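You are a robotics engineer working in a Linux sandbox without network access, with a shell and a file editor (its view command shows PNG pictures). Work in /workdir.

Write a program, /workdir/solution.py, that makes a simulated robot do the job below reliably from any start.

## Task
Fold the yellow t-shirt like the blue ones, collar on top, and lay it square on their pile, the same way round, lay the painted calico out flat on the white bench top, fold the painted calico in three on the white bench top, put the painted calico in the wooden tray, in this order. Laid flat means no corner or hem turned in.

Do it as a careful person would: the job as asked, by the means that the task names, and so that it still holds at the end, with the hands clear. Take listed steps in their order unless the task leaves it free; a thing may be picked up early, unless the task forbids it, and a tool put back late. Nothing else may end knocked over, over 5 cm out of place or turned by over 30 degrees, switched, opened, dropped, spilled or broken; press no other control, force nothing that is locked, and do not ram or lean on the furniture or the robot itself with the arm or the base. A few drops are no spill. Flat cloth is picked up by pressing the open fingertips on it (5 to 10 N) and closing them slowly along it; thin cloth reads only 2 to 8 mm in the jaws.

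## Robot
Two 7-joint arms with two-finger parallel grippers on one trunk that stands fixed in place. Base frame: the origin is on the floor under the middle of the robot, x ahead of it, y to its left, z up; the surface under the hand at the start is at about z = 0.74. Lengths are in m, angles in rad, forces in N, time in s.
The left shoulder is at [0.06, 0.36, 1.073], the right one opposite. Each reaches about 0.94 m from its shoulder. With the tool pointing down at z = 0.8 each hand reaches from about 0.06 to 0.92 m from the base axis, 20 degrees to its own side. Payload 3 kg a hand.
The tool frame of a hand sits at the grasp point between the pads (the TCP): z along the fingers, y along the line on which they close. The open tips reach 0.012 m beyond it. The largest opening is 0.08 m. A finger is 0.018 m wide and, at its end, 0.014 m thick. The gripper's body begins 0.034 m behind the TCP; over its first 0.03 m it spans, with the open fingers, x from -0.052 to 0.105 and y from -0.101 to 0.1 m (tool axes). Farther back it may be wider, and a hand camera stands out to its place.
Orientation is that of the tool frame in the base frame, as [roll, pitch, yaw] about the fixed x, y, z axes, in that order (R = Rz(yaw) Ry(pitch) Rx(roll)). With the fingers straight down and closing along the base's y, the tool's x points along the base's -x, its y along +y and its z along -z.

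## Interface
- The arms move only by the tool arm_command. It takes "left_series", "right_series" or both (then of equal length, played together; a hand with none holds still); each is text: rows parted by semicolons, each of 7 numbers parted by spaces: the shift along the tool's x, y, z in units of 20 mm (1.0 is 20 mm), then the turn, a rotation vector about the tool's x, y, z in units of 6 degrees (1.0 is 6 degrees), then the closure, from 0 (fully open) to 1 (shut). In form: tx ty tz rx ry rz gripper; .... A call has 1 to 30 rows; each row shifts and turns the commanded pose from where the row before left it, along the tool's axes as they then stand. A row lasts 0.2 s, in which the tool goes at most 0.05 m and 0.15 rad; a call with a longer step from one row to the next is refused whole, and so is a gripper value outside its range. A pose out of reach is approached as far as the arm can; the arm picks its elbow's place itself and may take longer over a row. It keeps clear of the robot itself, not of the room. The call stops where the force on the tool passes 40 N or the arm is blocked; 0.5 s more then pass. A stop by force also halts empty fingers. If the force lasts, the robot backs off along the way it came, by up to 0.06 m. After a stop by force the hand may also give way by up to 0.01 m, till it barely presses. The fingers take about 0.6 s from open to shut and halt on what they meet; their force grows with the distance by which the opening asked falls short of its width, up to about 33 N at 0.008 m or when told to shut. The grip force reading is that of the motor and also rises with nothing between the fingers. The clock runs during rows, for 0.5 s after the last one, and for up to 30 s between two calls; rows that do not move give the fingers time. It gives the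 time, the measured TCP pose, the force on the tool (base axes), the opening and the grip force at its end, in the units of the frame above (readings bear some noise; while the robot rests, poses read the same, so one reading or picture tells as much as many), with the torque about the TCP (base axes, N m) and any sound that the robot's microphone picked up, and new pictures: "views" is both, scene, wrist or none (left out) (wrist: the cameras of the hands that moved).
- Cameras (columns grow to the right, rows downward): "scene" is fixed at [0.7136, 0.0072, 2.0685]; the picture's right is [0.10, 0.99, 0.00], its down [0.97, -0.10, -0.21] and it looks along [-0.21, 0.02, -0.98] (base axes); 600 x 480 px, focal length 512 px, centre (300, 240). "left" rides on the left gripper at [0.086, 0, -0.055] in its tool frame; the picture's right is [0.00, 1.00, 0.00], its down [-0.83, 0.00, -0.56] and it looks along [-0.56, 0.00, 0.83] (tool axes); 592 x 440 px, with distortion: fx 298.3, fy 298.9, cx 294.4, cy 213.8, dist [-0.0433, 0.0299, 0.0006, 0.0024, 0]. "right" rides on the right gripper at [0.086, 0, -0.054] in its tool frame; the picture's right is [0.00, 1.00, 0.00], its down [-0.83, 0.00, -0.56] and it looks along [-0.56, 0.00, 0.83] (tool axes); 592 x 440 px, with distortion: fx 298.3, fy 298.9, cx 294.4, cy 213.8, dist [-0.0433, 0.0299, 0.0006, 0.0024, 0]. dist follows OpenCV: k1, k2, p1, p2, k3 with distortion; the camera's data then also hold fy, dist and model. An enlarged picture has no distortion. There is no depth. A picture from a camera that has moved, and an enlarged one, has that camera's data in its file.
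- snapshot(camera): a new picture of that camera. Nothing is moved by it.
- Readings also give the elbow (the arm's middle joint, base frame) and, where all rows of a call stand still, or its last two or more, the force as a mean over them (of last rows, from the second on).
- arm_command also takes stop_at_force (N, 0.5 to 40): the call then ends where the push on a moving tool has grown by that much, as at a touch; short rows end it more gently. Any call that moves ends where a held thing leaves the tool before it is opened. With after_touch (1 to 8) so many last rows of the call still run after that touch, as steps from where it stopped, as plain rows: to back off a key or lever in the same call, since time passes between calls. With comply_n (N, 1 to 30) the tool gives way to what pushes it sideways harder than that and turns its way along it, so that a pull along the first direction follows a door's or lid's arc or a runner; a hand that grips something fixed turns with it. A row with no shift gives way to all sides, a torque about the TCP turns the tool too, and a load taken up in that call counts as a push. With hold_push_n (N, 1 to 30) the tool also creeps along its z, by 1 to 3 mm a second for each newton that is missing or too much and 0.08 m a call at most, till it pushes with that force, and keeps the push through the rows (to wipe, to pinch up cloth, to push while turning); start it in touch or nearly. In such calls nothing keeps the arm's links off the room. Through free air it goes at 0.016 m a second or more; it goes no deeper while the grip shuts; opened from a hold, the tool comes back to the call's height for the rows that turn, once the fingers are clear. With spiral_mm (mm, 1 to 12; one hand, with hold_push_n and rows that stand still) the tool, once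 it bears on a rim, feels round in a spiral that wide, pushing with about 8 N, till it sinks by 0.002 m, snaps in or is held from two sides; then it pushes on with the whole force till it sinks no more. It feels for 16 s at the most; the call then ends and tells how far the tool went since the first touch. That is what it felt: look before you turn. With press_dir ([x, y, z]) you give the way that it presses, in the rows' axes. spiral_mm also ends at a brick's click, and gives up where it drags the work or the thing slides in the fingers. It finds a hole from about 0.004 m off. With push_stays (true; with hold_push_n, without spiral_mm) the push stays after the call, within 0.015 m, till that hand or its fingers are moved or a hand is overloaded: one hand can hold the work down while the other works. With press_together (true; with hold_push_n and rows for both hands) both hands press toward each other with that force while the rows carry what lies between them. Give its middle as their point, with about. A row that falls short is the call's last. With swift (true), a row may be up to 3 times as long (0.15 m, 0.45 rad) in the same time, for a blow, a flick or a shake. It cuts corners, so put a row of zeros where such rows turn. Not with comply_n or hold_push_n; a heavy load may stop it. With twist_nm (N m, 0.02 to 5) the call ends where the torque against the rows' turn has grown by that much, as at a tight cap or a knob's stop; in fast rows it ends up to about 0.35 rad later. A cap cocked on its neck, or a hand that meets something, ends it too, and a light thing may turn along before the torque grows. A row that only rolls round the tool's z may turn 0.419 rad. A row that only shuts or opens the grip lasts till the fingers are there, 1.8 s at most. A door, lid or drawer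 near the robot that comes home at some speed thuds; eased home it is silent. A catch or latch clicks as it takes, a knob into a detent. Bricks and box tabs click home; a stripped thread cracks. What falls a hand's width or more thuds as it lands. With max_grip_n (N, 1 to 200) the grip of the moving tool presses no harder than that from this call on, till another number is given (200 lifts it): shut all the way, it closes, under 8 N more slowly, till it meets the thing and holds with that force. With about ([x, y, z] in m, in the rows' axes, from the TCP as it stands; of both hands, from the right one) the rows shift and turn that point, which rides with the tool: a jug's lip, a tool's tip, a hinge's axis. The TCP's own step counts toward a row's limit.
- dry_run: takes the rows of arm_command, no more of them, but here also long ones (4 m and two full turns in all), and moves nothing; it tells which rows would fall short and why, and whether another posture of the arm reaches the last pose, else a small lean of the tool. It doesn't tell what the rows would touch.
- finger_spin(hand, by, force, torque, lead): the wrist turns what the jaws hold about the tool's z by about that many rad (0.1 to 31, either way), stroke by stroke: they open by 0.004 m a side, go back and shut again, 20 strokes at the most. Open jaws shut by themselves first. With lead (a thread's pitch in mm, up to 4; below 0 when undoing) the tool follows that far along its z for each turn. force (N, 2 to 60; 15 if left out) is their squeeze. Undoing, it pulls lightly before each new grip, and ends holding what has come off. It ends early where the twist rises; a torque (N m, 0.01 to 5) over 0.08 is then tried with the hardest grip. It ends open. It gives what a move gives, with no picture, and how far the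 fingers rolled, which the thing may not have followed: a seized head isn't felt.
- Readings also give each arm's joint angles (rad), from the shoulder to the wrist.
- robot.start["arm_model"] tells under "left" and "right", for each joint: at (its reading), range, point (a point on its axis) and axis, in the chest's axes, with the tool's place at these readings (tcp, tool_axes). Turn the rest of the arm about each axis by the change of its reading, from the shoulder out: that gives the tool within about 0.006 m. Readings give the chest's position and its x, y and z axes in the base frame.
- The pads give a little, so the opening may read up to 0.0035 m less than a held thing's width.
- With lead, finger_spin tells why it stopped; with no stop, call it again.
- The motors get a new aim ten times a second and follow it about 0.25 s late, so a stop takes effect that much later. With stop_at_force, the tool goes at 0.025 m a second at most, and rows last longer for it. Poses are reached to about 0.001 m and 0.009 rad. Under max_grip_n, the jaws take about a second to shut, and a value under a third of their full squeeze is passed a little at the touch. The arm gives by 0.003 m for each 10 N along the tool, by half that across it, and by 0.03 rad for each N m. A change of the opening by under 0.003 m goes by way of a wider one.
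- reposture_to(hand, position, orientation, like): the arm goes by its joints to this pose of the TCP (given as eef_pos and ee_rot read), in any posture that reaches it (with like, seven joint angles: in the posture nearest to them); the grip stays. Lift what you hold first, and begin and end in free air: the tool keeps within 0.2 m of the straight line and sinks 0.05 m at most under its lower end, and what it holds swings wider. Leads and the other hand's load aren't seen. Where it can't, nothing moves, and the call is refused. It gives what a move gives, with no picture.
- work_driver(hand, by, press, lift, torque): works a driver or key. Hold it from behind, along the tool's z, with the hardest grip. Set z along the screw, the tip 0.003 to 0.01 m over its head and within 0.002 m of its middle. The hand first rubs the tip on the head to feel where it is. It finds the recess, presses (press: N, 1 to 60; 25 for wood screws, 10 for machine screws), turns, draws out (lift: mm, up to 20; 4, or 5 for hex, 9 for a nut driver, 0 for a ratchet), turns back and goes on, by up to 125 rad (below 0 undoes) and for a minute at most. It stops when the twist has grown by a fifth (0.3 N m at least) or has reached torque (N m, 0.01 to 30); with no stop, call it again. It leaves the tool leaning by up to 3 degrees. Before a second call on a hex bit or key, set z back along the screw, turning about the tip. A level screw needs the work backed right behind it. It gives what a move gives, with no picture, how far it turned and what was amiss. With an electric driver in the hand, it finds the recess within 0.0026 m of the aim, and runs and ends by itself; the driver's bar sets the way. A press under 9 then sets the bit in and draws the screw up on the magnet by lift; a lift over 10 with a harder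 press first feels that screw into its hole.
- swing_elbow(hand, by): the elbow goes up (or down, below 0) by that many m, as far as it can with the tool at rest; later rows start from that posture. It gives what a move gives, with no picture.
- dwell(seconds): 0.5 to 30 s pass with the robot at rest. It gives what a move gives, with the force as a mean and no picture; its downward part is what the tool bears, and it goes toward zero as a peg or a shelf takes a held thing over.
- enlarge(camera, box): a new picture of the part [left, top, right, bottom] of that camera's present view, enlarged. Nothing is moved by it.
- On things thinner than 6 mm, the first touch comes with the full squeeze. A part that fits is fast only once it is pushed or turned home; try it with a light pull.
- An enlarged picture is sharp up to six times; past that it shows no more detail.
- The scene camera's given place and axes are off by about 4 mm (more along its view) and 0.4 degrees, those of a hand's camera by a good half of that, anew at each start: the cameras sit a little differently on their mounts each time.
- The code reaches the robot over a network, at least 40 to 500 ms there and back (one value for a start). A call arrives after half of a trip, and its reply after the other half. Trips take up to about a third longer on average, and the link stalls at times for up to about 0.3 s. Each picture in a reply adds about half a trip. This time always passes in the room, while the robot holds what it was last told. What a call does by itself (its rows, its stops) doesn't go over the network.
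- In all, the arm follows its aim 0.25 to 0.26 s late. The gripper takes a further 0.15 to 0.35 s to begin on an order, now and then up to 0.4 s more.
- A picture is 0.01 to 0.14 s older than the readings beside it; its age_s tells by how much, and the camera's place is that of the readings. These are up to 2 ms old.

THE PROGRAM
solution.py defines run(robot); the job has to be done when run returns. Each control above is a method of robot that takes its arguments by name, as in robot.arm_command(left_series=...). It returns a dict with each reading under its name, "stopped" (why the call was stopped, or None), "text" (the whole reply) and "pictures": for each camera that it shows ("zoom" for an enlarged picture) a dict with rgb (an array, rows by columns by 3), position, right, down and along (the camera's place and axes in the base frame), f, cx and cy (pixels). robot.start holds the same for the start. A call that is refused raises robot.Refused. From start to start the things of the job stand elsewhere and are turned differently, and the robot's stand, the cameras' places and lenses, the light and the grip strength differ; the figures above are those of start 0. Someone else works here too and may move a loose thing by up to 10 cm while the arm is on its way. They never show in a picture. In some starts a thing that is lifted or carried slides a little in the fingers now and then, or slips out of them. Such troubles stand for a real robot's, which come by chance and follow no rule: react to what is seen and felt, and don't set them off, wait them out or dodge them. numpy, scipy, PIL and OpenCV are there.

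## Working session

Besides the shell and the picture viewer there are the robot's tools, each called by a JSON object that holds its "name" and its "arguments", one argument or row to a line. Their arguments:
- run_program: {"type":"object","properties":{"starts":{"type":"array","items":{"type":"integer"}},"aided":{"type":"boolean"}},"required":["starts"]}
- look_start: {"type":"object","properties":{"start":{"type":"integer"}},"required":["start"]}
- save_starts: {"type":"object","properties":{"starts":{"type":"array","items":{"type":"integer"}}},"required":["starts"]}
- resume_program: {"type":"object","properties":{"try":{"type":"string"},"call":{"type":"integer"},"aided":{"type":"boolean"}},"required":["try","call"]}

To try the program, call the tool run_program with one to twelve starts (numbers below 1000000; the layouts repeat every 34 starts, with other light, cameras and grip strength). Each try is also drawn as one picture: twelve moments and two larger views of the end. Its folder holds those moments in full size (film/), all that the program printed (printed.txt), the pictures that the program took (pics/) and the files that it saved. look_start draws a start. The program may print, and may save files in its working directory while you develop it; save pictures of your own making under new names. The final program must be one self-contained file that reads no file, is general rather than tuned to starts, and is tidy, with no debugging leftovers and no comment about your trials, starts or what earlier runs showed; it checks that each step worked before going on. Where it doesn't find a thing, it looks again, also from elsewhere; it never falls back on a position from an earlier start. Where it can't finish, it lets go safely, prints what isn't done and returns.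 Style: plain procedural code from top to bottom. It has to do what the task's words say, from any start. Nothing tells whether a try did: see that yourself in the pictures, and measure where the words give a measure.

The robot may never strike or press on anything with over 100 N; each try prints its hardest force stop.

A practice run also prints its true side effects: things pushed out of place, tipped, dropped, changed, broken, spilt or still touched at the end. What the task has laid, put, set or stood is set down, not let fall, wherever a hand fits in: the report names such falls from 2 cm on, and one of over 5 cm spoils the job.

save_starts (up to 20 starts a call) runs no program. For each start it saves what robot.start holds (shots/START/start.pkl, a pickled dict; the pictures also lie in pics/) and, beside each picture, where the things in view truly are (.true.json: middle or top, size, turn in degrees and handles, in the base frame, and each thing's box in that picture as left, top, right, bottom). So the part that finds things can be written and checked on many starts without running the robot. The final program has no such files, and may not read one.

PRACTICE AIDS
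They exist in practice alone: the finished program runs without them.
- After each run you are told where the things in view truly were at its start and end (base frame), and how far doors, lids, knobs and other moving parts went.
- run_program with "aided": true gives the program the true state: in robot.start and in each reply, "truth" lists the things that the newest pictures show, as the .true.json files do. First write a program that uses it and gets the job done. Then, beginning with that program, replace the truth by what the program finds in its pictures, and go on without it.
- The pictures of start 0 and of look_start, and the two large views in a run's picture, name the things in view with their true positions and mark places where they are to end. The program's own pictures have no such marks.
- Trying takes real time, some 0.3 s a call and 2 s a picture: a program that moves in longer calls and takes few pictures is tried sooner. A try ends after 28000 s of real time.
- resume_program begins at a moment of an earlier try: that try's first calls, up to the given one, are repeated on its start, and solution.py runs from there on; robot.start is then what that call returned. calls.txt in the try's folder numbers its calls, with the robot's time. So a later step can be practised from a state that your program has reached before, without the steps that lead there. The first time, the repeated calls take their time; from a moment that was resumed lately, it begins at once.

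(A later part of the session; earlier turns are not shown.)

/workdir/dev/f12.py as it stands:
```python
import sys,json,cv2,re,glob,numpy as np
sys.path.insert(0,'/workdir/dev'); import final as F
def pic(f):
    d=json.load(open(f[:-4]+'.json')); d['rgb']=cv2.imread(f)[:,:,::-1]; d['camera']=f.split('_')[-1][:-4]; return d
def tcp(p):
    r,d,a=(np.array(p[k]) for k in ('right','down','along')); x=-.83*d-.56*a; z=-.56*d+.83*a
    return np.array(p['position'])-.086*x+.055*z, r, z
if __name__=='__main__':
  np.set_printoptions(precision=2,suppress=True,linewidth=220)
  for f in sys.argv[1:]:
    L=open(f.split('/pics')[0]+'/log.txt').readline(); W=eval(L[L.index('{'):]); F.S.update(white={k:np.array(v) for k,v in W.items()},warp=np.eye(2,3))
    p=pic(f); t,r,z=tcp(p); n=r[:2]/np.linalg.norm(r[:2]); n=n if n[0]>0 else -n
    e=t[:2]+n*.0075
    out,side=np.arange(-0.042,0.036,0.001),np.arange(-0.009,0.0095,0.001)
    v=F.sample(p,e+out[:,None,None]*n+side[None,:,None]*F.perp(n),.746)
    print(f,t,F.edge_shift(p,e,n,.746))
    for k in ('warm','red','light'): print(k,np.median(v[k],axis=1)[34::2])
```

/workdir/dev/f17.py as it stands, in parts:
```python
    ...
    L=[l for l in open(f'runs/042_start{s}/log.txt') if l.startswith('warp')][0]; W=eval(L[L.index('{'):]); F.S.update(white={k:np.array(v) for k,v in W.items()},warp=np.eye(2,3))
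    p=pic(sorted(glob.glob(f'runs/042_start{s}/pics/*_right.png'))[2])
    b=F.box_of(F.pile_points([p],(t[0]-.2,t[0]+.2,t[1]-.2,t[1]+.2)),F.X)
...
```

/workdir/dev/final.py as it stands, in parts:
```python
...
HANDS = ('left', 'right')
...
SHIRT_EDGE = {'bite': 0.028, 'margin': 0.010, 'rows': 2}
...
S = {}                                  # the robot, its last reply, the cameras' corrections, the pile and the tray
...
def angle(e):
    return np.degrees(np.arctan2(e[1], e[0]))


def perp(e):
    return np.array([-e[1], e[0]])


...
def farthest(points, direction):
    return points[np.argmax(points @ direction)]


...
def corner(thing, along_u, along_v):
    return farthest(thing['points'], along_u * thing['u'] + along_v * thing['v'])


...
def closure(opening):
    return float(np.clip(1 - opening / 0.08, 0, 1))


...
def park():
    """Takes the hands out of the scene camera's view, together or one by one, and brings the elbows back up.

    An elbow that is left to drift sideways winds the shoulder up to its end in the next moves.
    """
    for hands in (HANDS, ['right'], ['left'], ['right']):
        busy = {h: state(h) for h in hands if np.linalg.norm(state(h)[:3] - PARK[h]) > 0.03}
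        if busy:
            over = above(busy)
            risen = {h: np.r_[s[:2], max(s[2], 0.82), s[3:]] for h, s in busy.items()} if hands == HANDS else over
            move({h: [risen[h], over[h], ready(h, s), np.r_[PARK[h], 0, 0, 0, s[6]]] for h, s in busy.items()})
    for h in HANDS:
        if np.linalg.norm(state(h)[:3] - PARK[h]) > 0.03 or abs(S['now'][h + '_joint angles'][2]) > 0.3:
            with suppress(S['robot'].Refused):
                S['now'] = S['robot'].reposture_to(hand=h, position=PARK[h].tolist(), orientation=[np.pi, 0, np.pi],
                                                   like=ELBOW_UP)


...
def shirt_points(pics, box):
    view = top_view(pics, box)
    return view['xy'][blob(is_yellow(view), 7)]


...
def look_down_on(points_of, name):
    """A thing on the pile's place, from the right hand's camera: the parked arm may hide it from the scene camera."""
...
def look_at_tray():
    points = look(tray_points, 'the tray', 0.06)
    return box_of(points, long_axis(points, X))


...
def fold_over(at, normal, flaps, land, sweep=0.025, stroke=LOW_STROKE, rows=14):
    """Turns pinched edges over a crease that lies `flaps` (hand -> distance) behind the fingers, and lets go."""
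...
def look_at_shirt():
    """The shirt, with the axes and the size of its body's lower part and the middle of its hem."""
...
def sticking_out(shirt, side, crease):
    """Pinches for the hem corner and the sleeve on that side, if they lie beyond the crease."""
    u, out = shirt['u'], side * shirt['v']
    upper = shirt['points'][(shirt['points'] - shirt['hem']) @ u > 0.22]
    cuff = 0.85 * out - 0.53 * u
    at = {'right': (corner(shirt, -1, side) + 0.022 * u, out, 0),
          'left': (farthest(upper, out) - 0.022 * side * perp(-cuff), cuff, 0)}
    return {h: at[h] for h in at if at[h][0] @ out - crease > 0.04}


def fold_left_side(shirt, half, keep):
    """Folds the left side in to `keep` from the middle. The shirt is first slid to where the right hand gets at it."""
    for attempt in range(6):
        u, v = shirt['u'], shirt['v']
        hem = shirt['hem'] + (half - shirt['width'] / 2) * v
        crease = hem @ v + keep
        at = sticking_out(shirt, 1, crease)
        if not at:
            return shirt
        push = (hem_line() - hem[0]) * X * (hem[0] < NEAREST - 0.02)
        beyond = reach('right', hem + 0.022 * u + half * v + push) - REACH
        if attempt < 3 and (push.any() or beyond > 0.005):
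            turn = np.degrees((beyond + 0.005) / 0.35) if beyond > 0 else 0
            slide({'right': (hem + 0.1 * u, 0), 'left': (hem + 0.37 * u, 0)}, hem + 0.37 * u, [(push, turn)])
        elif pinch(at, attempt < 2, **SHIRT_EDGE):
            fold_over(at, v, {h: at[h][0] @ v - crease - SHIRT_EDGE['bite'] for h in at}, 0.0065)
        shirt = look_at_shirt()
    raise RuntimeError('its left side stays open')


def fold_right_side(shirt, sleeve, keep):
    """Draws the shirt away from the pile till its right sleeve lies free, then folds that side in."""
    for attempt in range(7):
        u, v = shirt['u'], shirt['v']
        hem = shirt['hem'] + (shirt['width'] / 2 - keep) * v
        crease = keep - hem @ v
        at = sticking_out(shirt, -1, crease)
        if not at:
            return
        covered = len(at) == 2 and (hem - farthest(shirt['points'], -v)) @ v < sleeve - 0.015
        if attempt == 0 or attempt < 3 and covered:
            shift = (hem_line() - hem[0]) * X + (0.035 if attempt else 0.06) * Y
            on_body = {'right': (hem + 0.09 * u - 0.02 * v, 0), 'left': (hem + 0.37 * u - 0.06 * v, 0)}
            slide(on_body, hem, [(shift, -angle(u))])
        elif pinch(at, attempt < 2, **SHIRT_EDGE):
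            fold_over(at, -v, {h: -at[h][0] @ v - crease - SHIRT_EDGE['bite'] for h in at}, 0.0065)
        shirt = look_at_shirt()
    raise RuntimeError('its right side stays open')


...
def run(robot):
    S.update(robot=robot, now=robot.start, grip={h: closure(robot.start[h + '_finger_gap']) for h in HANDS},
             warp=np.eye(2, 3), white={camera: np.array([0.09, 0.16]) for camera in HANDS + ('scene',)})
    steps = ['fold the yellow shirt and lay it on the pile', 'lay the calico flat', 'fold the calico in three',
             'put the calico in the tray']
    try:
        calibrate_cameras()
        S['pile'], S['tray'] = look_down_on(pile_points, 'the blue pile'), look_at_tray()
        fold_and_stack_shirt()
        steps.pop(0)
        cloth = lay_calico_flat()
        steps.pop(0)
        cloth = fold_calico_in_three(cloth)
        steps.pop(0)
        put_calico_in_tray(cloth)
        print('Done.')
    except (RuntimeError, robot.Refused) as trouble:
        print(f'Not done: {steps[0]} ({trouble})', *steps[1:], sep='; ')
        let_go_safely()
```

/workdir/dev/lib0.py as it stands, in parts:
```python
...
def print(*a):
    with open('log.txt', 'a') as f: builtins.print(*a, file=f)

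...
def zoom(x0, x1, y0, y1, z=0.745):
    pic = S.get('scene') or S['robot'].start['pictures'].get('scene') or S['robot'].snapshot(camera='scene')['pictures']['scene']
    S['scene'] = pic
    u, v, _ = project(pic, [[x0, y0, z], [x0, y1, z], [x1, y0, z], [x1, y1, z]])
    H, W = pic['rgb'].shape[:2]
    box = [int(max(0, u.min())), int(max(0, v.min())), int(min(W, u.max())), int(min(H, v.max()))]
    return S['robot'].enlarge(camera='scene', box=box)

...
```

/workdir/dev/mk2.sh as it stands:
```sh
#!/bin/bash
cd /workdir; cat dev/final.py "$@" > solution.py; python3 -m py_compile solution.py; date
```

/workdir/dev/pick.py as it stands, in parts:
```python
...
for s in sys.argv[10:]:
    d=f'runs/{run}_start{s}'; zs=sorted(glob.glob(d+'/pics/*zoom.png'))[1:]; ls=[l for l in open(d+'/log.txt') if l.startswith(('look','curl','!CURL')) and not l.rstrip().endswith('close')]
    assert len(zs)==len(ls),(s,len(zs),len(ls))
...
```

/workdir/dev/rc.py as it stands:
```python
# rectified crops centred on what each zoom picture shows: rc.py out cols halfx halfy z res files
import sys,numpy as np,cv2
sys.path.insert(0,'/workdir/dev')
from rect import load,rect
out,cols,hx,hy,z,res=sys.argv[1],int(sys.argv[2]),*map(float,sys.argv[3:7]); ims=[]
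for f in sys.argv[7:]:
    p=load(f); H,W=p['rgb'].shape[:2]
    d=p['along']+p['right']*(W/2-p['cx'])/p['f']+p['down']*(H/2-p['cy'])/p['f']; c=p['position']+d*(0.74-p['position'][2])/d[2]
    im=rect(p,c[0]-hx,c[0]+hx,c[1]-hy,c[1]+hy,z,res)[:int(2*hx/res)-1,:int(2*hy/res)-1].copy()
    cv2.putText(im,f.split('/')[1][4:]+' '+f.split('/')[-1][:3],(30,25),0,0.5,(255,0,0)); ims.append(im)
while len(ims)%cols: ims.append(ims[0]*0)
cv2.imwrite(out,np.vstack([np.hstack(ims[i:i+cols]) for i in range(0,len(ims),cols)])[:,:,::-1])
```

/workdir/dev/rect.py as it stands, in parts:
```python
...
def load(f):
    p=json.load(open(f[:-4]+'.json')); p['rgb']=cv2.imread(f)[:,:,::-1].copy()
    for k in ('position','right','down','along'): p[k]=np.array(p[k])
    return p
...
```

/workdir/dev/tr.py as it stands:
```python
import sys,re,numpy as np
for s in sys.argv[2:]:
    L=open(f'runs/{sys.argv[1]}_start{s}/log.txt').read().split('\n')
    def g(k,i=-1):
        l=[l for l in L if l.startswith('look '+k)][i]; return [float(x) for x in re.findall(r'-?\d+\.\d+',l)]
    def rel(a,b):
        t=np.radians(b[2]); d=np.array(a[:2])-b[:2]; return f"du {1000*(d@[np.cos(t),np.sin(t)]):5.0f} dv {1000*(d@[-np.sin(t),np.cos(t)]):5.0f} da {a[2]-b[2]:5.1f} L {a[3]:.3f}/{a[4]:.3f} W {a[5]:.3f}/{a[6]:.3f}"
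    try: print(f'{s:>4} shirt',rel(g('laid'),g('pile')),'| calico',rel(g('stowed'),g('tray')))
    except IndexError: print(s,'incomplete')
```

View /tmp/a.png

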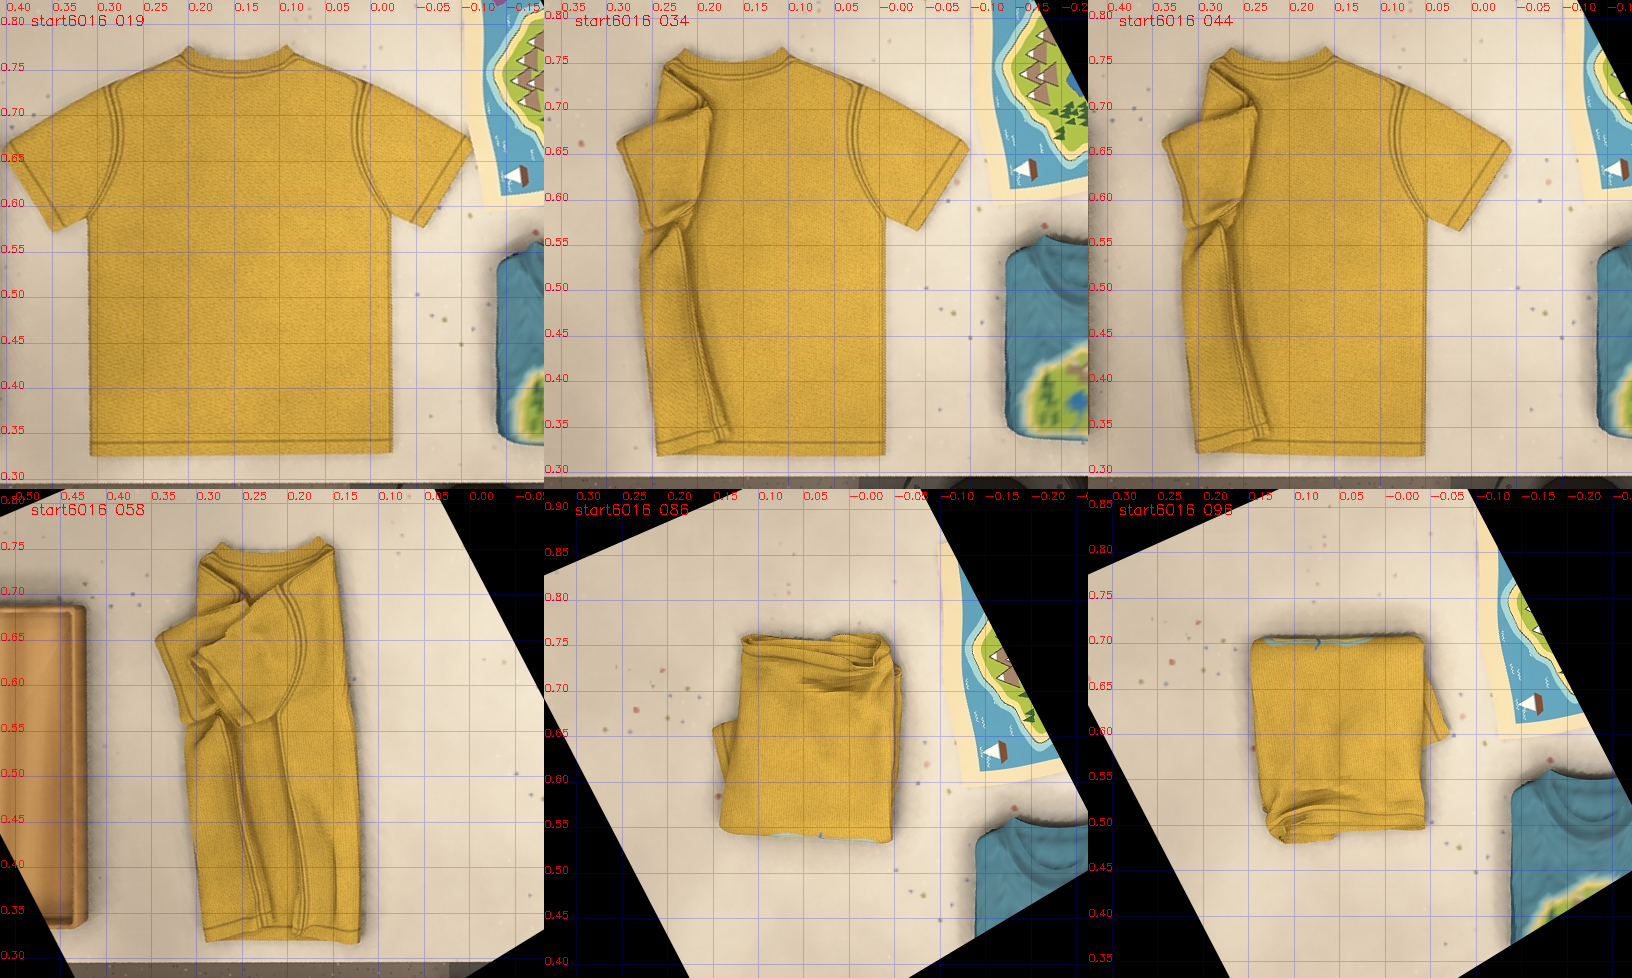

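View /tmp/b.png

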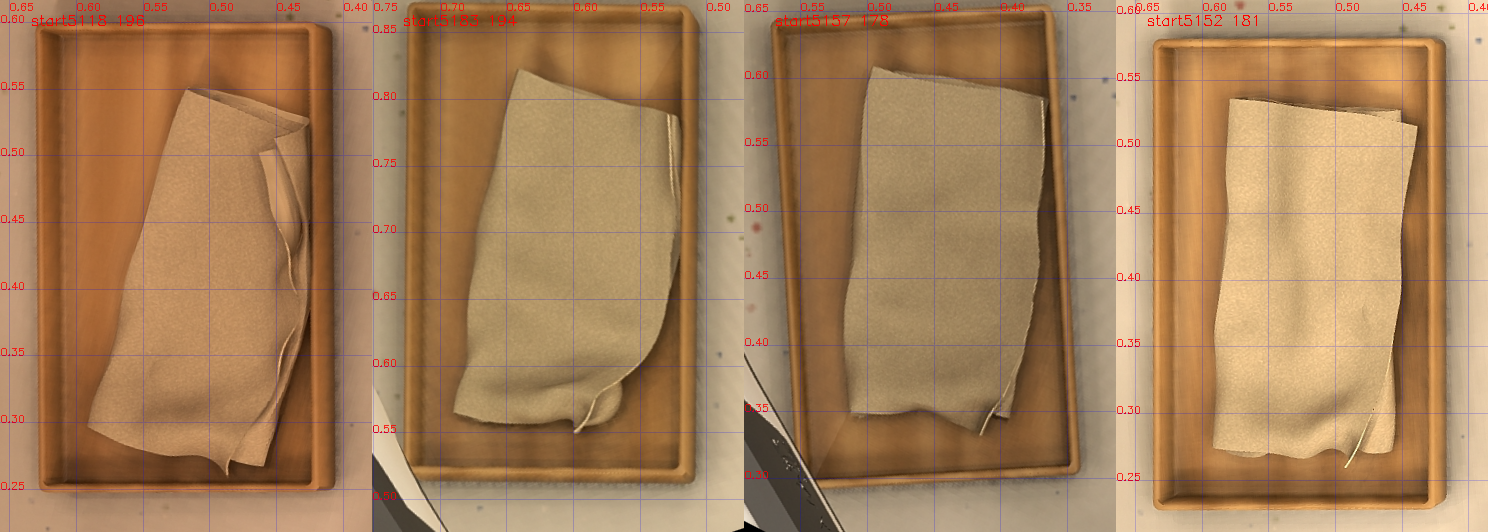

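```bash
cd /workdir && cat > dev/f18.py <<'EOF'
import sys; sys.path.insert(0,'/workdir/dev')
from f12 import *
import os
for d in sorted(glob.glob('runs/0[34][024]_start*/')):
    if d[5:8] not in ('030','032','040','044'): continue
    log=open(d+'log.txt').read().split('\n')
    L=[l for l in log if l.startswith('warp')][0]; W=eval(L[L.index('{'):]); F.S.update(white={k:np.array(v) for k,v in W.items()},warp=np.array(L[6:L.index(']')].split(),float).reshape(2,3))
    zs=sorted(glob.glob(d+'pics/*zoom.png'))[1:]; ls=[(i,l) for i,l in enumerate(log) if l.startswith('look') and not l.endswith('close')]
    pw=float(re.search(r'W([\d.]+)',ls[0][1]).group(1)); keep=pw/2-0.003
    def shirt(z):
        p=pic(z); p['camera']='scene'; P=F.shirt_points([p],(0.2,0.9,-0.3,0.6)); F.look=lambda *a:P; return F.look_at_shirt()
    half=None; out=[]; n=0
    for z,(i,l) in zip(zs,ls):
        if 'shirt' not in l: continue
        if half is None: half=shirt(z)['width']/2; continue
        if not any(x.startswith('carry') for x in log[i-3:i] if not x.startswith('REPOS')) or log[i-1].startswith('look'): continue
        s=shirt(z); u,v=s['u'],s['v']; side=(1,-1)[n]
        if side==1: hem=s['hem']+(half-s['width']/2)*v; crease=hem@v+keep
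        else: hem=s['hem']+(s['width']/2-keep)*v; crease=keep-hem@v
        o=side*v; upper=s['points'][(s['points']-s['hem'])@u>0.22]; cuff=0.85*o-0.53*u
        out+=[round(1000*((F.corner(s,-1,side)+.022*u)@o-crease)),round(1000*((F.farthest(upper,o)-0.022*side*F.perp(-cuff))@o-crease)),round(F.angle(u),1)]
        n+=1
        if n==2: break
    print(d[5:-1],out)
EOF
python3 dev/f18.py 2>&1 | column -c 200; python3 dev/rc.py /tmp/b.png 4 0.2 0.14 0.75 0.0009 $(for s in 5138 5183 5159 2071 2040 6031 6003 6004 6006 6011 6012 6016; do ls runs/044_start$s/pics/*zoom.png | tail -1; done)
```

```text
bash: column: command not found
```

View /tmp/b.png

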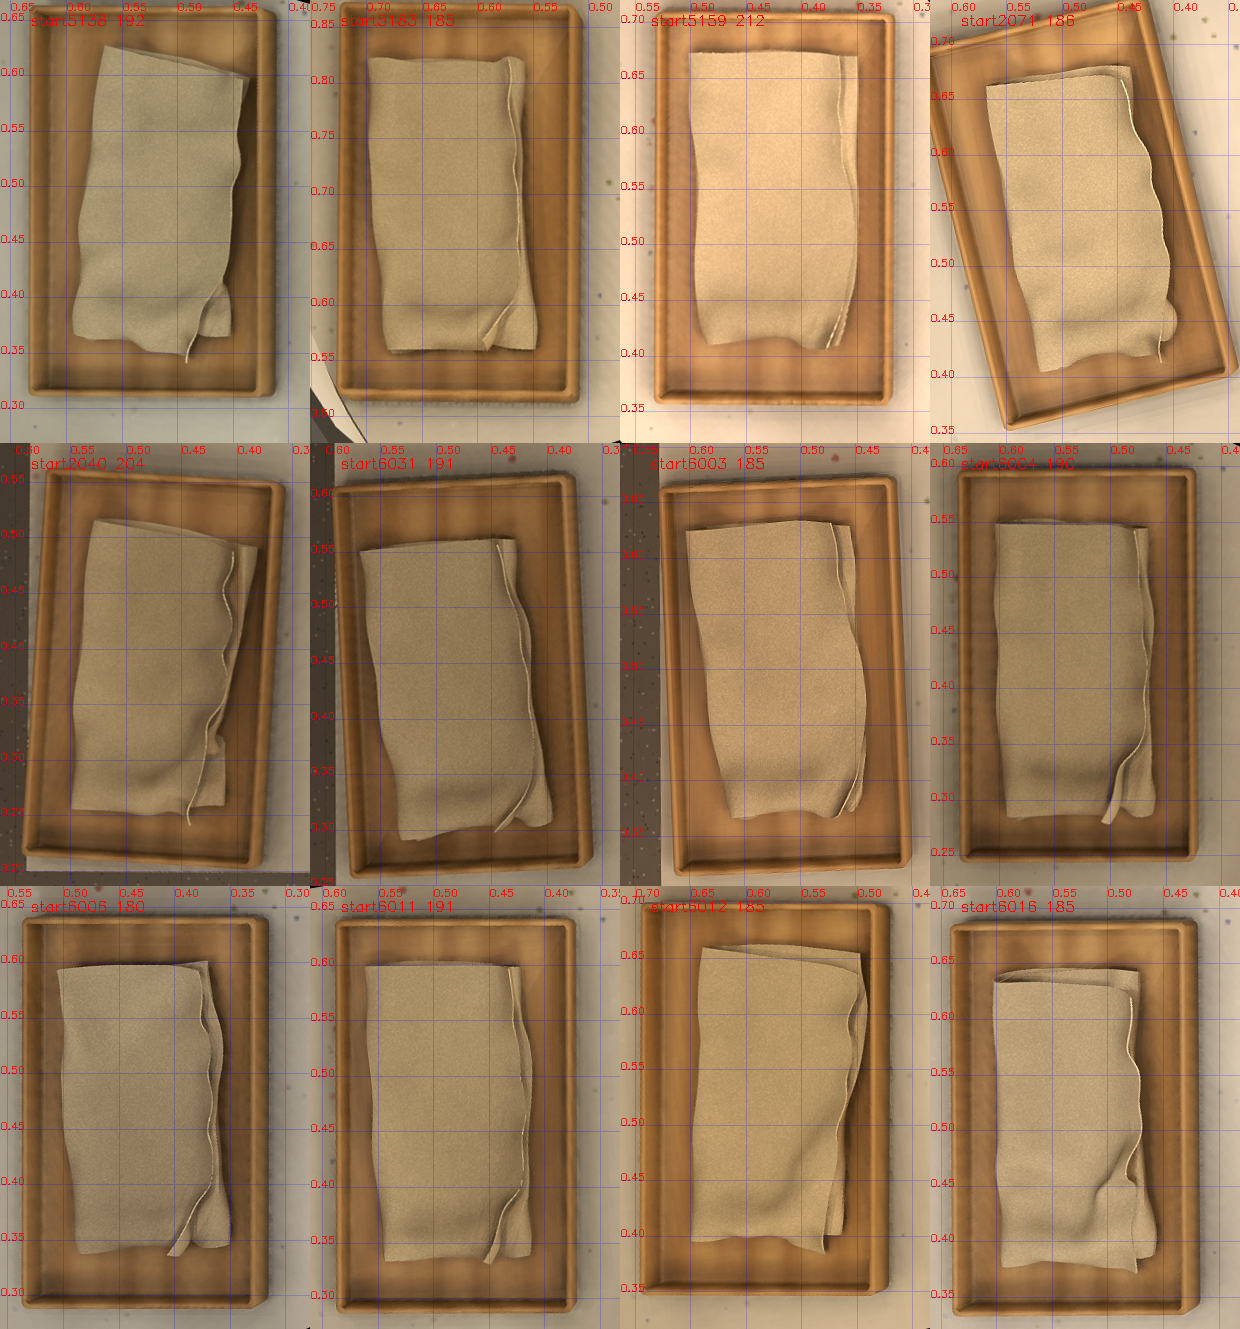

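```bash
cd /workdir && python3 dev/f18.py 2>&1 | sed 's/np.float64//g' | paste - - 
```

```text
030_start10 [6, -5, (-1.2), -4, -9, (-0.7)]	030_start12 [5, -3, (0.1), -3, -10, (-0.8)]
030_start14 [5, -12, (0.1), 7, -4, (0.3)]	030_start15 [6, -5, (0.0), 4, -7, (0.0)]
030_start2 [3, -12, (0.3), 81, 158, (0.8)]	030_start21 [3, -12, (-0.1), -2, -8, (0.0)]
030_start24 [2, -10, (0.1), -2, -11, (-1.6)]	030_start25 [-1, -13, (-0.1), 0, -13, (-1.2)]
030_start26 [3, -9, (0.7), 6, -9, (-0.1)]	030_start3 [2, -10, (-0.8), 6, -7, (-0.1)]
030_start30 [4, -8, (0.2), 3, -7, (-0.8)]	030_start9 [3, -6, (0.0), 4, 0, (-0.8)]
032_start2040 [13, -3, (1.0), 3, -13, (-1.2)]	032_start2041 [9, -1, (-0.3), 2, -12, (0.1)]
032_start2044 [8, -5, (0.3), 9, -4, (-1.5)]	032_start2045 [13, -2, (-1.0), 10, -10, (0.1)]
032_start2046 [3, -7, (-1.0), 9, -2, (-0.1)]	032_start2047 [8, -2, (7.3), 3, -13, (-1.3)]
032_start2048 [5, -6, (0.6), 1, -11, (-0.3)]	032_start2056 [8, -4, (3.3), 2, -14, (0.0)]
032_start2057 [4, -6, (0.1), 3, -9, (-0.1)]	032_start2063 [0, -6, (0.1), 8, -2, (-1.6)]
032_start2069 [7, -8, (-1.5), -7, -9, (-0.2)]	032_start2071 [0, -14, (0.9), 0, -9, (-1.2)]
040_start5111 [8, -4, (-0.9), 9, -4, (-0.1)]	040_start5116 [10, -4, (4.2), 4, -14, (-1.8)]
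Traceback (most recent call last):	  File "/workdir/dev/f18.py", line 21, in <module>
  File "/workdir/dev/final.py", line 64, in farthest	    return points[np.argmax(points @ direction)]
```

```bash
cd /workdir && python3 - <<'EOF'
s=open('dev/final.py').read()
s=s.replace("    return {h: at[h] for h in at if at[h][0] @ out - crease > 0.04}\n","    return {h: at[h] for h, slack in (('right', 0.04), ('left', 0.022)) if at[h][0] @ out - crease > slack}\n")
s=s.replace("fold_over(at, v, {h: at[h][0] @ v - crease - SHIRT_EDGE['bite'] for h in at}, 0.0065)","fold_side_in(at, v, crease)")
s=s.replace("fold_over(at, -v, {h: -at[h][0] @ v - crease - SHIRT_EDGE['bite'] for h in at}, 0.0065)","fold_side_in(at, -v, crease)")
s=s.replace('''def fold_left_side(''','''def fold_side_in(at, out, crease):
    fold_over(at, out, {h: max(0.03, at[h][0] @ out - crease - SHIRT_EDGE['bite']) for h in at}, 0.0065)


def fold_left_side(''')
s=s.replace("except (RuntimeError, robot.Refused) as trouble:","except (RuntimeError, ValueError, IndexError, robot.Refused) as trouble:")
open('dev/final.py','w').write(s)
EOF
sed -n 28,36p runs/044_start6016/calls.txt
cat > dev/x10.py <<'EOF'

def run(robot):
    S.update(robot=robot, now=robot.start, grip={h: closure(robot.start[h + '_finger_gap']) for h in HANDS},
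             warp=np.array([0.9982, -0.0015, -0.0029, 0.0015, 0.9982, -0.0013]).reshape(2, 3), white={k: np.array(v) for k, v in {'left': [0.1, 0.15], 'right': [-0.11, 0.04], 'scene': [0.08, 0.12]}.items()})
    S['pile'], S['tray'] = look_down_on(pile_points, 'the blue pile'), look_at_tray()
    keep = S['pile']['width'] / 2 - 0.0015
    shirt = fold_left_side(look_at_shirt(), 0.166, keep)
    fold_right_side(shirt, 0.2575, keep)
EOF
bash dev/mk2.sh dev/hook.py dev/x10.py; grep -E '^carry' runs/044_start*/log.txt | awk 'NR%8==1' | head -5; grep -E '^pinch' runs/044_start*/log.txt | awk 'NR%8==1' | head -5
```

```text
28 48.2 s enlarge
29 54.6 s arm_command
30 56.8 s arm_command
31 59.8 s arm_command
32 65.4 s arm_command
33 67.1 s reposture_to
34 67.2 s snapshot
35 67.5 s enlarge
36 73.9 s arm_command
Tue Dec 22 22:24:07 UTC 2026
runs/044_start2040/log.txt:carry t54 l(0.627,0.011,0.7597 g2.9/10) r(0.335,0.084,0.7602 g2.4/32)
runs/044_start2071/log.txt:carry t78 l(0.632,0.173,0.7611 g2.9/17) r(0.340,0.100,0.7601 g3.6/28)
runs/044_start5138/log.txt:carry t165 l(0.714,0.110,0.7673 g3.7/22) r(0.711,-0.028,0.7684 g3.6/22)
runs/044_start5159/log.txt:carry t214 l(0.378,-0.267,0.8087 g7.5/22) r(0.376,-0.403,0.8085 g8.3/17)
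runs/044_start5183/log.txt:carry t293 l(0.610,0.179,0.7583 g2.6/26) r(0.376,0.188,0.7571 g2.6/26)
runs/044_start2040/log.txt:pinch t51 l(0.630,0.259,0.7545 g2.9/12) r(0.336,0.177,0.7545 g2.7/32)
runs/044_start2071/log.txt:pinch t75 l(0.633,-0.095,0.7546 g3.0/17) r(0.340,-0.012,0.7545 g3.6/27)
runs/044_start5138/log.txt:pinch t160 l(0.319,0.106,0.7561 g3.8/22) r(0.316,-0.028,0.7564 g3.5/22)
runs/044_start5159/log.txt:pinch t199 l(0.703,0.104,0.7599 g7.9/22) r(0.708,-0.030,0.7589 g8.5/18)
runs/044_start5183/log.txt:pinch t290 l(0.612,-0.004,0.7537 g5.9/4) r(0.377,-0.010,0.7537 g6.0/3)
```

{"name": "resume_program", "arguments": {
  "try": "044_start6016",
  "call": 28
}}

```text
start 6016: the program ran to its end; ended at 134 s after 35 calls; force stops 0; side effects: none; picture: runs/045_start6016/film.png
truly, at the start (base frame, m): yellow t-shirt middle [0.562, 0.145, 0.742]; painted calico middle [0.753, -0.316, 0.741]; white bench top top [0.647, 0.1, 0.74], turned -90.0 degrees; calico tray top [0.517, 0.525, 0.745], turned 0.0 degrees; folded blue t-shirt middle [0.459, -0.234, 0.771], turned -91.0 degrees; folded blue t-shirt middle [0.457, -0.233, 0.75], turned -94.0 degrees
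truly, at the end (base frame, m): yellow t-shirt middle [0.547, 0.216, 0.748]; painted calico middle [0.753, -0.316, 0.741]; white bench top top [0.647, 0.1, 0.74], turned -90.0 degrees; calico tray top [0.517, 0.526, 0.745], turned 0.0 degrees
```

```bash
cd /workdir && grep -v REPOS runs/045_start6016/log.txt | cut -c1-140; Z=($(ls runs/045_start6016/pics/*zoom.png)); python3 dev/rc.py /tmp/a.png 4 0.27 0.22 0.745 0.0011 ${Z[@]: -4}
```

```text
look pile (0.458,-0.232) a-2.0 L0.209/0.211 W0.177/0.180 A0.0362
look pile (0.457,-0.235) a-1.7 L0.212/0.215 W0.176/0.180 A0.0366 close
look tray (0.518,0.528) a0.3 L0.349/0.350 W0.208/0.209 A0.0731
look shirt (0.538,0.126) a-3.8 L0.429/0.454 W0.275/0.384 A0.1220
edge l 5
pinch t68 l(0.645,0.273,0.7563 g2.4/27)
carry t71 l(0.644,0.214,0.7604 g2.7/26)
look shirt (0.537,0.131) a0.5 L0.426/0.445 W0.264/0.354 A0.1180
press t90 l(0.693,0.170,0.7554 g60.5/0) r(0.413,0.209,0.7561 g59.8/0)
look shirt (0.535,0.181) a-2.0 L0.425/0.444 W0.263/0.354 A0.1179
edge r 6
edge l 6
pinch t116 l(0.647,-0.023,0.7545 g2.9/11) r(0.344,0.059,0.7544 g3.3/36)
carry t119 l(0.646,0.256,0.7620 g2.9/11) r(0.343,0.174,0.7608 g3.9/36)
look shirt (0.535,0.218) a3.1 L0.428/0.447 W0.174/0.181 A0.0718
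```

View /tmp/a.png

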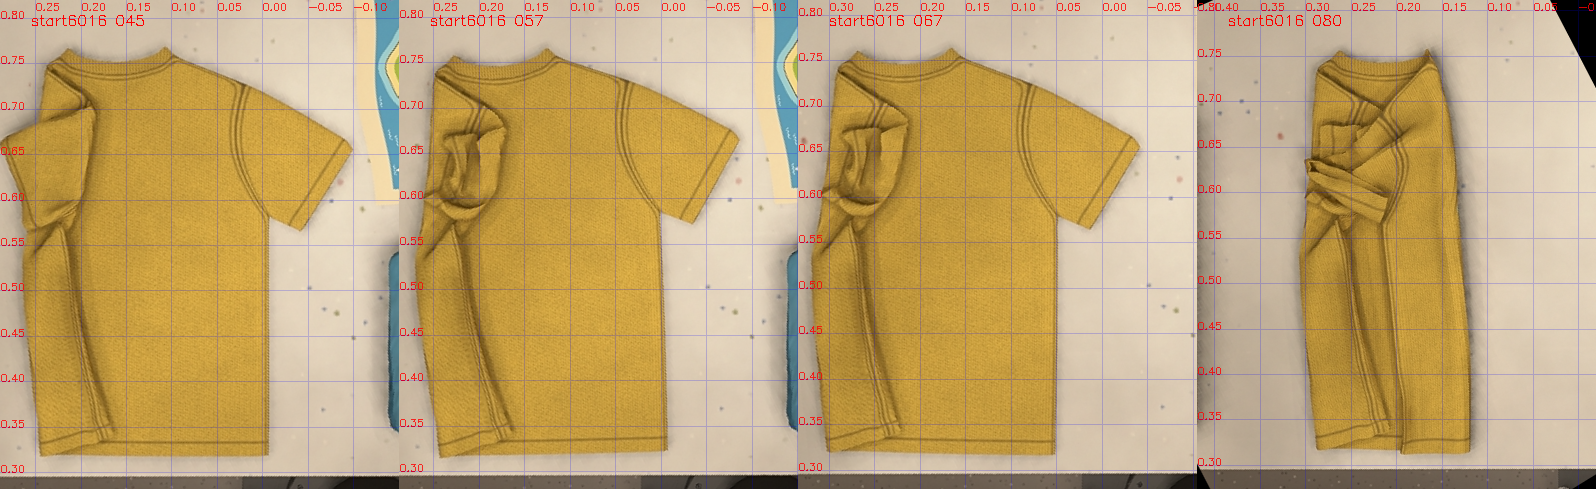

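```bash
cd /workdir && bash dev/mk2.sh dev/hook.py
```

```text
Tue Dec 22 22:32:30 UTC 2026
```

{"name": "run_program", "arguments": {
  "starts": [7005,7007,7009,7011,7013,7015,7018,7021,7025,7028,7033,7037]
}}

```text
start 7005: the program ran to its end; ended at 437 s after 180 calls; force stops 0; side effects: none; picture: runs/046_start7005/film.png
truly, at the start (base frame, m): yellow t-shirt middle [0.587, 0.088, 0.742]; painted calico middle [0.722, -0.366, 0.751]; white bench top top [0.647, 0.05, 0.74], turned -90.0 degrees; calico tray top [0.517, 0.475, 0.745], turned 0.0 degrees; folded blue t-shirt middle [0.454, -0.261, 0.771], turned -87.0 degrees; folded blue t-shirt middle [0.453, -0.256, 0.75], turned -90.0 degrees; wooden tray middle [0.517, 0.475, 0.752], turned 0.0 degrees
truly, at the end (base frame, m): yellow t-shirt middle [0.444, -0.259, 0.795]; painted calico middle [0.517, 0.47, 0.751]; white bench top top [0.647, 0.05, 0.74], turned -90.0 degrees; calico tray top [0.517, 0.475, 0.745], turned 0.0 degrees
Done.

start 7007: the program ran to its end; ended at 375 s after 154 calls; force stops 0; side effects: none; picture: runs/046_start7007/film.png
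truly, at the start (base frame, m): yellow t-shirt middle [0.528, 0.12, 0.742]; painted calico middle [0.703, -0.319, 0.741]; white bench top top [0.597, 0.1, 0.74], turned -90.0 degrees; calico tray top [0.599, 0.537, 0.745], turned -6.0 degrees; folded blue t-shirt middle [0.405, -0.263, 0.771], turned -89.0 degrees; folded blue t-shirt middle [0.403, -0.26, 0.75], turned -91.0 degrees; wooden tray middle [0.599, 0.537, 0.752], turned -6.0 degrees
truly, at the end (base frame, m): yellow t-shirt middle [0.397, -0.257, 0.795]; painted calico middle [0.598, 0.539, 0.754]; white bench top top [0.597, 0.1, 0.74], turned -90.0 degrees; calico tray top [0.599, 0.537, 0.745], turned -6.0 degrees
Done.

start 7009: the program ran to its end; ended at 397 s after 159 calls; force stops 0; side effects: none; picture: runs/046_start7009/film.png
truly, at the start (base frame, m): yellow t-shirt middle [0.516, 0.088, 0.742]; painted calico middle [0.699, -0.347, 0.741]; white bench top top [0.597, 0.05, 0.74], turned -90.0 degrees; calico tray top [0.467, 0.475, 0.745], turned 0.0 degrees; folded blue t-shirt middle [0.405, -0.328, 0.771], turned -88.0 degrees; folded blue t-shirt middle [0.404, -0.324, 0.75], turned -91.0 degrees; wooden tray middle [0.467, 0.475, 0.752], turned 0.0 degrees
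truly, at the end (base frame, m): yellow t-shirt middle [0.395, -0.327, 0.794]; painted calico middle [0.467, 0.48, 0.75]; white bench top top [0.597, 0.05, 0.74], turned -90.0 degrees; calico tray top [0.467, 0.475, 0.745], turned 0.0 degrees
Done.

start 7011: the program ran to its end; ended at 450 s after 177 calls; force stops 0; side effects: none; picture: runs/046_start7011/film.png
truly, at the start (base frame, m): yellow t-shirt middle [0.578, 0.24, 0.742]; painted calico middle [0.752, -0.198, 0.741]; white bench top top [0.647, 0.2, 0.74], turned -90.0 degrees; calico tray top [0.517, 0.625, 0.745], turned 0.0 degrees; folded blue t-shirt middle [0.451, -0.166, 0.771], turned -91.0 degrees; folded blue t-shirt middle [0.45, -0.165, 0.75], turned -94.0 degrees; wooden tray middle [0.517, 0.625, 0.752], turned 0.0 degrees
truly, at the end (base frame, m): yellow t-shirt middle [0.442, -0.161, 0.794]; painted calico middle [0.514, 0.622, 0.75]; white bench top top [0.647, 0.2, 0.74], turned -90.0 degrees; calico tray top [0.517, 0.625, 0.745], turned 0.0 degrees
Done.

start 7013: the program ran to its end; ended at 419 s after 154 calls; force stops 0; side effects: none; picture: runs/046_start7013/film.png
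truly, at the start (base frame, m): yellow t-shirt middle [0.578, 0.12, 0.742]; painted calico middle [0.759, -0.322, 0.741]; white bench top top [0.647, 0.1, 0.74], turned -90.0 degrees; calico tray top [0.599, 0.573, 0.745], turned -173.0 degrees; folded blue t-shirt middle [0.453, -0.275, 0.771], turned -91.0 degrees; folded blue t-shirt middle [0.452, -0.273, 0.75], turned -94.0 degrees
truly, at the end (base frame, m): yellow t-shirt middle [0.444, -0.273, 0.794]; painted calico middle [0.6, 0.569, 0.751]; white bench top top [0.647, 0.1, 0.74], turned -90.0 degrees; calico tray top [0.599, 0.573, 0.745], turned -173.0 degrees
Done.

start 7015: the program ran to its end; ended at 445 s after 159 calls; force stops 0; side effects: none; picture: runs/046_start7015/film.png
truly, at the start (base frame, m): yellow t-shirt middle [0.566, 0.044, 0.742]; painted calico middle [0.754, -0.382, 0.741]; white bench top top [0.647, 0.0, 0.74], turned -90.0 degrees; calico tray top [0.517, 0.425, 0.745], turned 0.0 degrees; folded blue t-shirt middle [0.449, -0.383, 0.771], turned -90.0 degrees; folded blue t-shirt middle [0.448, -0.381, 0.75], turned -93.0 degrees; wooden tray middle [0.517, 0.425, 0.752], turned 0.0 degrees
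truly, at the end (base frame, m): yellow t-shirt middle [0.442, -0.384, 0.796]; painted calico middle [0.513, 0.426, 0.75]; white bench top top [0.647, 0.0, 0.74], turned -90.0 degrees; calico tray top [0.517, 0.426, 0.745], turned 0.0 degrees
Done.

start 7018: the program ran to its end; ended at 423 s after 153 calls; force stops 0; side effects: none; picture: runs/046_start7018/film.png
truly, at the start (base frame, m): yellow t-shirt middle [0.528, 0.07, 0.742]; painted calico middle [0.689, -0.356, 0.741]; white bench top top [0.597, 0.05, 0.74], turned -90.0 degrees; calico tray top [0.602, 0.513, 0.745], turned -180.0 degrees; folded blue t-shirt middle [0.402, -0.289, 0.771], turned -93.0 degrees; folded blue t-shirt middle [0.401, -0.288, 0.75], turned -95.0 degrees; wooden tray middle [0.602, 0.513, 0.752], turned -180.0 degrees
truly, at the end (base frame, m): yellow t-shirt middle [0.392, -0.291, 0.795]; painted calico middle [0.6, 0.512, 0.751]; white bench top top [0.597, 0.05, 0.74], turned -90.0 degrees; calico tray top [0.602, 0.513, 0.745], turned -180.0 degrees
Done.

start 7021: the program ran to its end; ended at 391 s after 154 calls; force stops 0; side effects: none; picture: runs/046_start7021/film.png
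truly, at the start (base frame, m): yellow t-shirt middle [0.578, 0.12, 0.742]; painted calico middle [0.75, -0.325, 0.741]; white bench top top [0.647, 0.1, 0.74], turned -90.0 degrees; calico tray top [0.521, 0.565, 0.745], turned -172.0 degrees; folded blue t-shirt middle [0.453, -0.295, 0.771], turned -90.0 degrees; folded blue t-shirt middle [0.452, -0.292, 0.75], turned -92.0 degrees; wooden tray middle [0.521, 0.565, 0.752], turned -172.0 degrees
truly, at the end (base frame, m): yellow t-shirt middle [0.444, -0.297, 0.794]; painted calico middle [0.529, 0.563, 0.75]; white bench top top [0.647, 0.1, 0.74], turned -90.0 degrees; calico tray top [0.521, 0.565, 0.745], turned -172.0 degrees
Done.

start 7025: the program ran to its end; ended at 387 s after 154 calls; force stops 0; side effects: none; picture: runs/046_start7025/film.png
truly, at the start (base frame, m): yellow t-shirt middle [0.528, 0.12, 0.742]; painted calico middle [0.697, -0.305, 0.741]; white bench top top [0.597, 0.1, 0.74], turned -90.0 degrees; calico tray top [0.49, 0.539, 0.745], turned -4.0 degrees; folded blue t-shirt middle [0.395, -0.279, 0.771], turned -88.0 degrees; folded blue t-shirt middle [0.394, -0.275, 0.75], turned -91.0 degrees; wooden tray middle [0.49, 0.539, 0.752], turned -4.0 degrees
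truly, at the end (base frame, m): yellow t-shirt middle [0.377, -0.277, 0.795]; painted calico middle [0.487, 0.538, 0.755]; white bench top top [0.597, 0.1, 0.74], turned -90.0 degrees; calico tray top [0.49, 0.539, 0.745], turned -4.0 degrees
Done.

start 7028: the program ran to its end; ended at 384 s after 162 calls; force stops 0; side effects: none; picture: runs/046_start7028/film.png
truly, at the start (base frame, m): yellow t-shirt middle [0.528, 0.07, 0.742]; painted calico middle [0.704, -0.391, 0.741]; white bench top top [0.597, 0.05, 0.74], turned -90.0 degrees; calico tray top [0.551, 0.478, 0.745], turned -167.0 degrees; folded blue t-shirt middle [0.409, -0.319, 0.771], turned -88.0 degrees; folded blue t-shirt middle [0.407, -0.315, 0.75], turned -90.0 degrees; wooden tray middle [0.551, 0.478, 0.752], turned -167.0 degrees
truly, at the end (base frame, m): yellow t-shirt middle [0.402, -0.315, 0.796]; painted calico middle [0.547, 0.471, 0.751]; white bench top top [0.597, 0.05, 0.74], turned -90.0 degrees; calico tray top [0.551, 0.478, 0.745], turned -167.0 degrees
Done.

start 7033: the program ran to its end; ended at 403 s after 156 calls; force stops 0; side effects: none; picture: runs/046_start7033/film.png
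truly, at the start (base frame, m): yellow t-shirt middle [0.552, 0.193, 0.742]; painted calico middle [0.742, -0.236, 0.741]; white bench top top [0.647, 0.15, 0.74], turned -90.0 degrees; calico tray top [0.517, 0.575, 0.745], turned 0.0 degrees; folded blue t-shirt middle [0.452, -0.219, 0.771], turned -87.0 degrees; wooden tray middle [0.517, 0.575, 0.752], turned 0.0 degrees
truly, at the end (base frame, m): yellow t-shirt middle [0.449, -0.22, 0.794]; painted calico middle [0.527, 0.576, 0.75]; white bench top top [0.647, 0.15, 0.74], turned -90.0 degrees; calico tray top [0.517, 0.575, 0.745], turned 0.0 degrees
Done.

start 7037: the program ran to its end; ended at 390 s after 154 calls; force stops 0; side effects: none; picture: runs/046_start7037/film.png
truly, at the start (base frame, m): yellow t-shirt middle [0.561, 0.131, 0.742]; painted calico middle [0.766, -0.333, 0.741]; white bench top top [0.647, 0.1, 0.74], turned -90.0 degrees; calico tray top [0.517, 0.525, 0.745], turned 0.0 degrees; folded blue t-shirt middle [0.455, -0.263, 0.771], turned -89.0 degrees; folded blue t-shirt middle [0.453, -0.26, 0.75], turned -91.0 degrees; wooden tray middle [0.517, 0.525, 0.752], turned 0.0 degrees
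truly, at the end (base frame, m): yellow t-shirt middle [0.453, -0.266, 0.794]; painted calico middle [0.522, 0.527, 0.75]; white bench top top [0.647, 0.1, 0.74], turned -90.0 degrees; calico tray top [0.517, 0.525, 0.745], turned 0.0 degrees
Done.
```

```bash
cd /workdir; cp dev/final.py dev/final_046.py; cat > dev/ends.py <<'EOF'
# ends.py run : laid shirts (hand close-up) -> /tmp/a.png, trays -> /tmp/b.png
import cv2,glob,json,sys,subprocess,numpy as np
ds=sorted(d for d in glob.glob(f'runs/{sys.argv[1]}_start*')); ims=[]
for d in ds:
    c=[f for f in sorted(glob.glob(d+'/pics/*_right.png'))[1:] if abs(json.load(open(f[:-4]+'.json'))['position'][2]-1.158)<0.012]
    im=cv2.imread(c[-1])[20:290,170:420]; im=cv2.resize(im,None,fx=1.4,fy=1.4,interpolation=cv2.INTER_CUBIC); cv2.putText(im,d.split('start')[1],(5,20),0,.7,(0,0,255),2); ims.append(im)
while len(ims)%4: ims.append(ims[0]*0)
cv2.imwrite('/tmp/a.png',np.vstack([np.hstack(ims[i:i+4]) for i in range(0,len(ims),4)]))
subprocess.run(['python3','dev/rc.py','/tmp/b.png','4','0.2','0.14','0.75','0.0009']+[sorted(glob.glob(d+'/pics/*zoom.png'))[-1] for d in ds])
EOF
SS="7005 7007 7009 7011 7013 7015 7018 7021 7025 7028 7033 7037"; python3 dev/tr.py 046 $SS; for s in $SS; do grep -HE '^!' runs/046_start$s/log.txt | cut -c15-190; done; python3 dev/ends.py 046
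```

```text
7005 shirt du     4 dv     2 da   0.1 L 0.212/0.214 W 0.190/0.195 | calico du    -1 dv    -2 da   0.1 L 0.264/0.272 W 0.147/0.150
7007 shirt du     5 dv     7 da  -0.5 L 0.204/0.205 W 0.181/0.188 | calico du    -4 dv    -0 da  -2.5 L 0.254/0.264 W 0.135/0.143
7009 shirt du     2 dv    -0 da   0.6 L 0.220/0.224 W 0.190/0.194 | calico du     2 dv     4 da   1.4 L 0.262/0.269 W 0.139/0.152
7011 shirt du     8 dv     4 da  -0.4 L 0.211/0.216 W 0.175/0.181 | calico du     0 dv     2 da   0.4 L 0.260/0.265 W 0.142/0.146
7013 shirt du     6 dv     2 da   0.6 L 0.218/0.223 W 0.192/0.198 | calico du     5 dv     2 da   0.8 L 0.261/0.268 W 0.131/0.147
7015 shirt du     6 dv    -4 da  -2.7 L 0.218/0.222 W 0.178/0.189 | calico du     0 dv    -4 da  -0.9 L 0.260/0.270 W 0.145/0.156
7018 shirt du     2 dv    -7 da   1.0 L 0.210/0.213 W 0.201/0.212 | calico du     2 dv    -4 da  -1.3 L 0.262/0.275 W 0.145/0.151
7021 shirt du     3 dv    -5 da  -0.9 L 0.218/0.221 W 0.192/0.200 | calico du    10 dv    -0 da   0.7 L 0.258/0.262 W 0.136/0.152
7025 shirt du    -5 dv     0 da  -0.9 L 0.215/0.216 W 0.192/0.199 | calico du    -8 dv    -4 da  -3.8 L 0.256/0.268 W 0.144/0.152
7028 shirt du     6 dv     4 da  -2.8 L 0.220/0.222 W 0.189/0.196 | calico du    -2 dv    -5 da  -0.4 L 0.258/0.263 W 0.141/0.150
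7033 shirt du     7 dv    -1 da   2.8 L 0.217/0.220 W 0.196/0.205 | calico du    13 dv     7 da   5.6 L 0.266/0.280 W 0.133/0.142
7037 shirt du     8 dv    -4 da   1.2 L 0.214/0.217 W 0.195/0.210 | calico du     7 dv     6 da   2.9 L 0.263/0.270 W 0.136/0.146
7021/log.txt:!SEND stopped in row 14 (left hand): the held thing left the tool; the commanded pose is now the t293 l(0.610,-0.087,0.7542 g5.3/0) r(0.375,-0.096,0.7540 g5.9/0)
```

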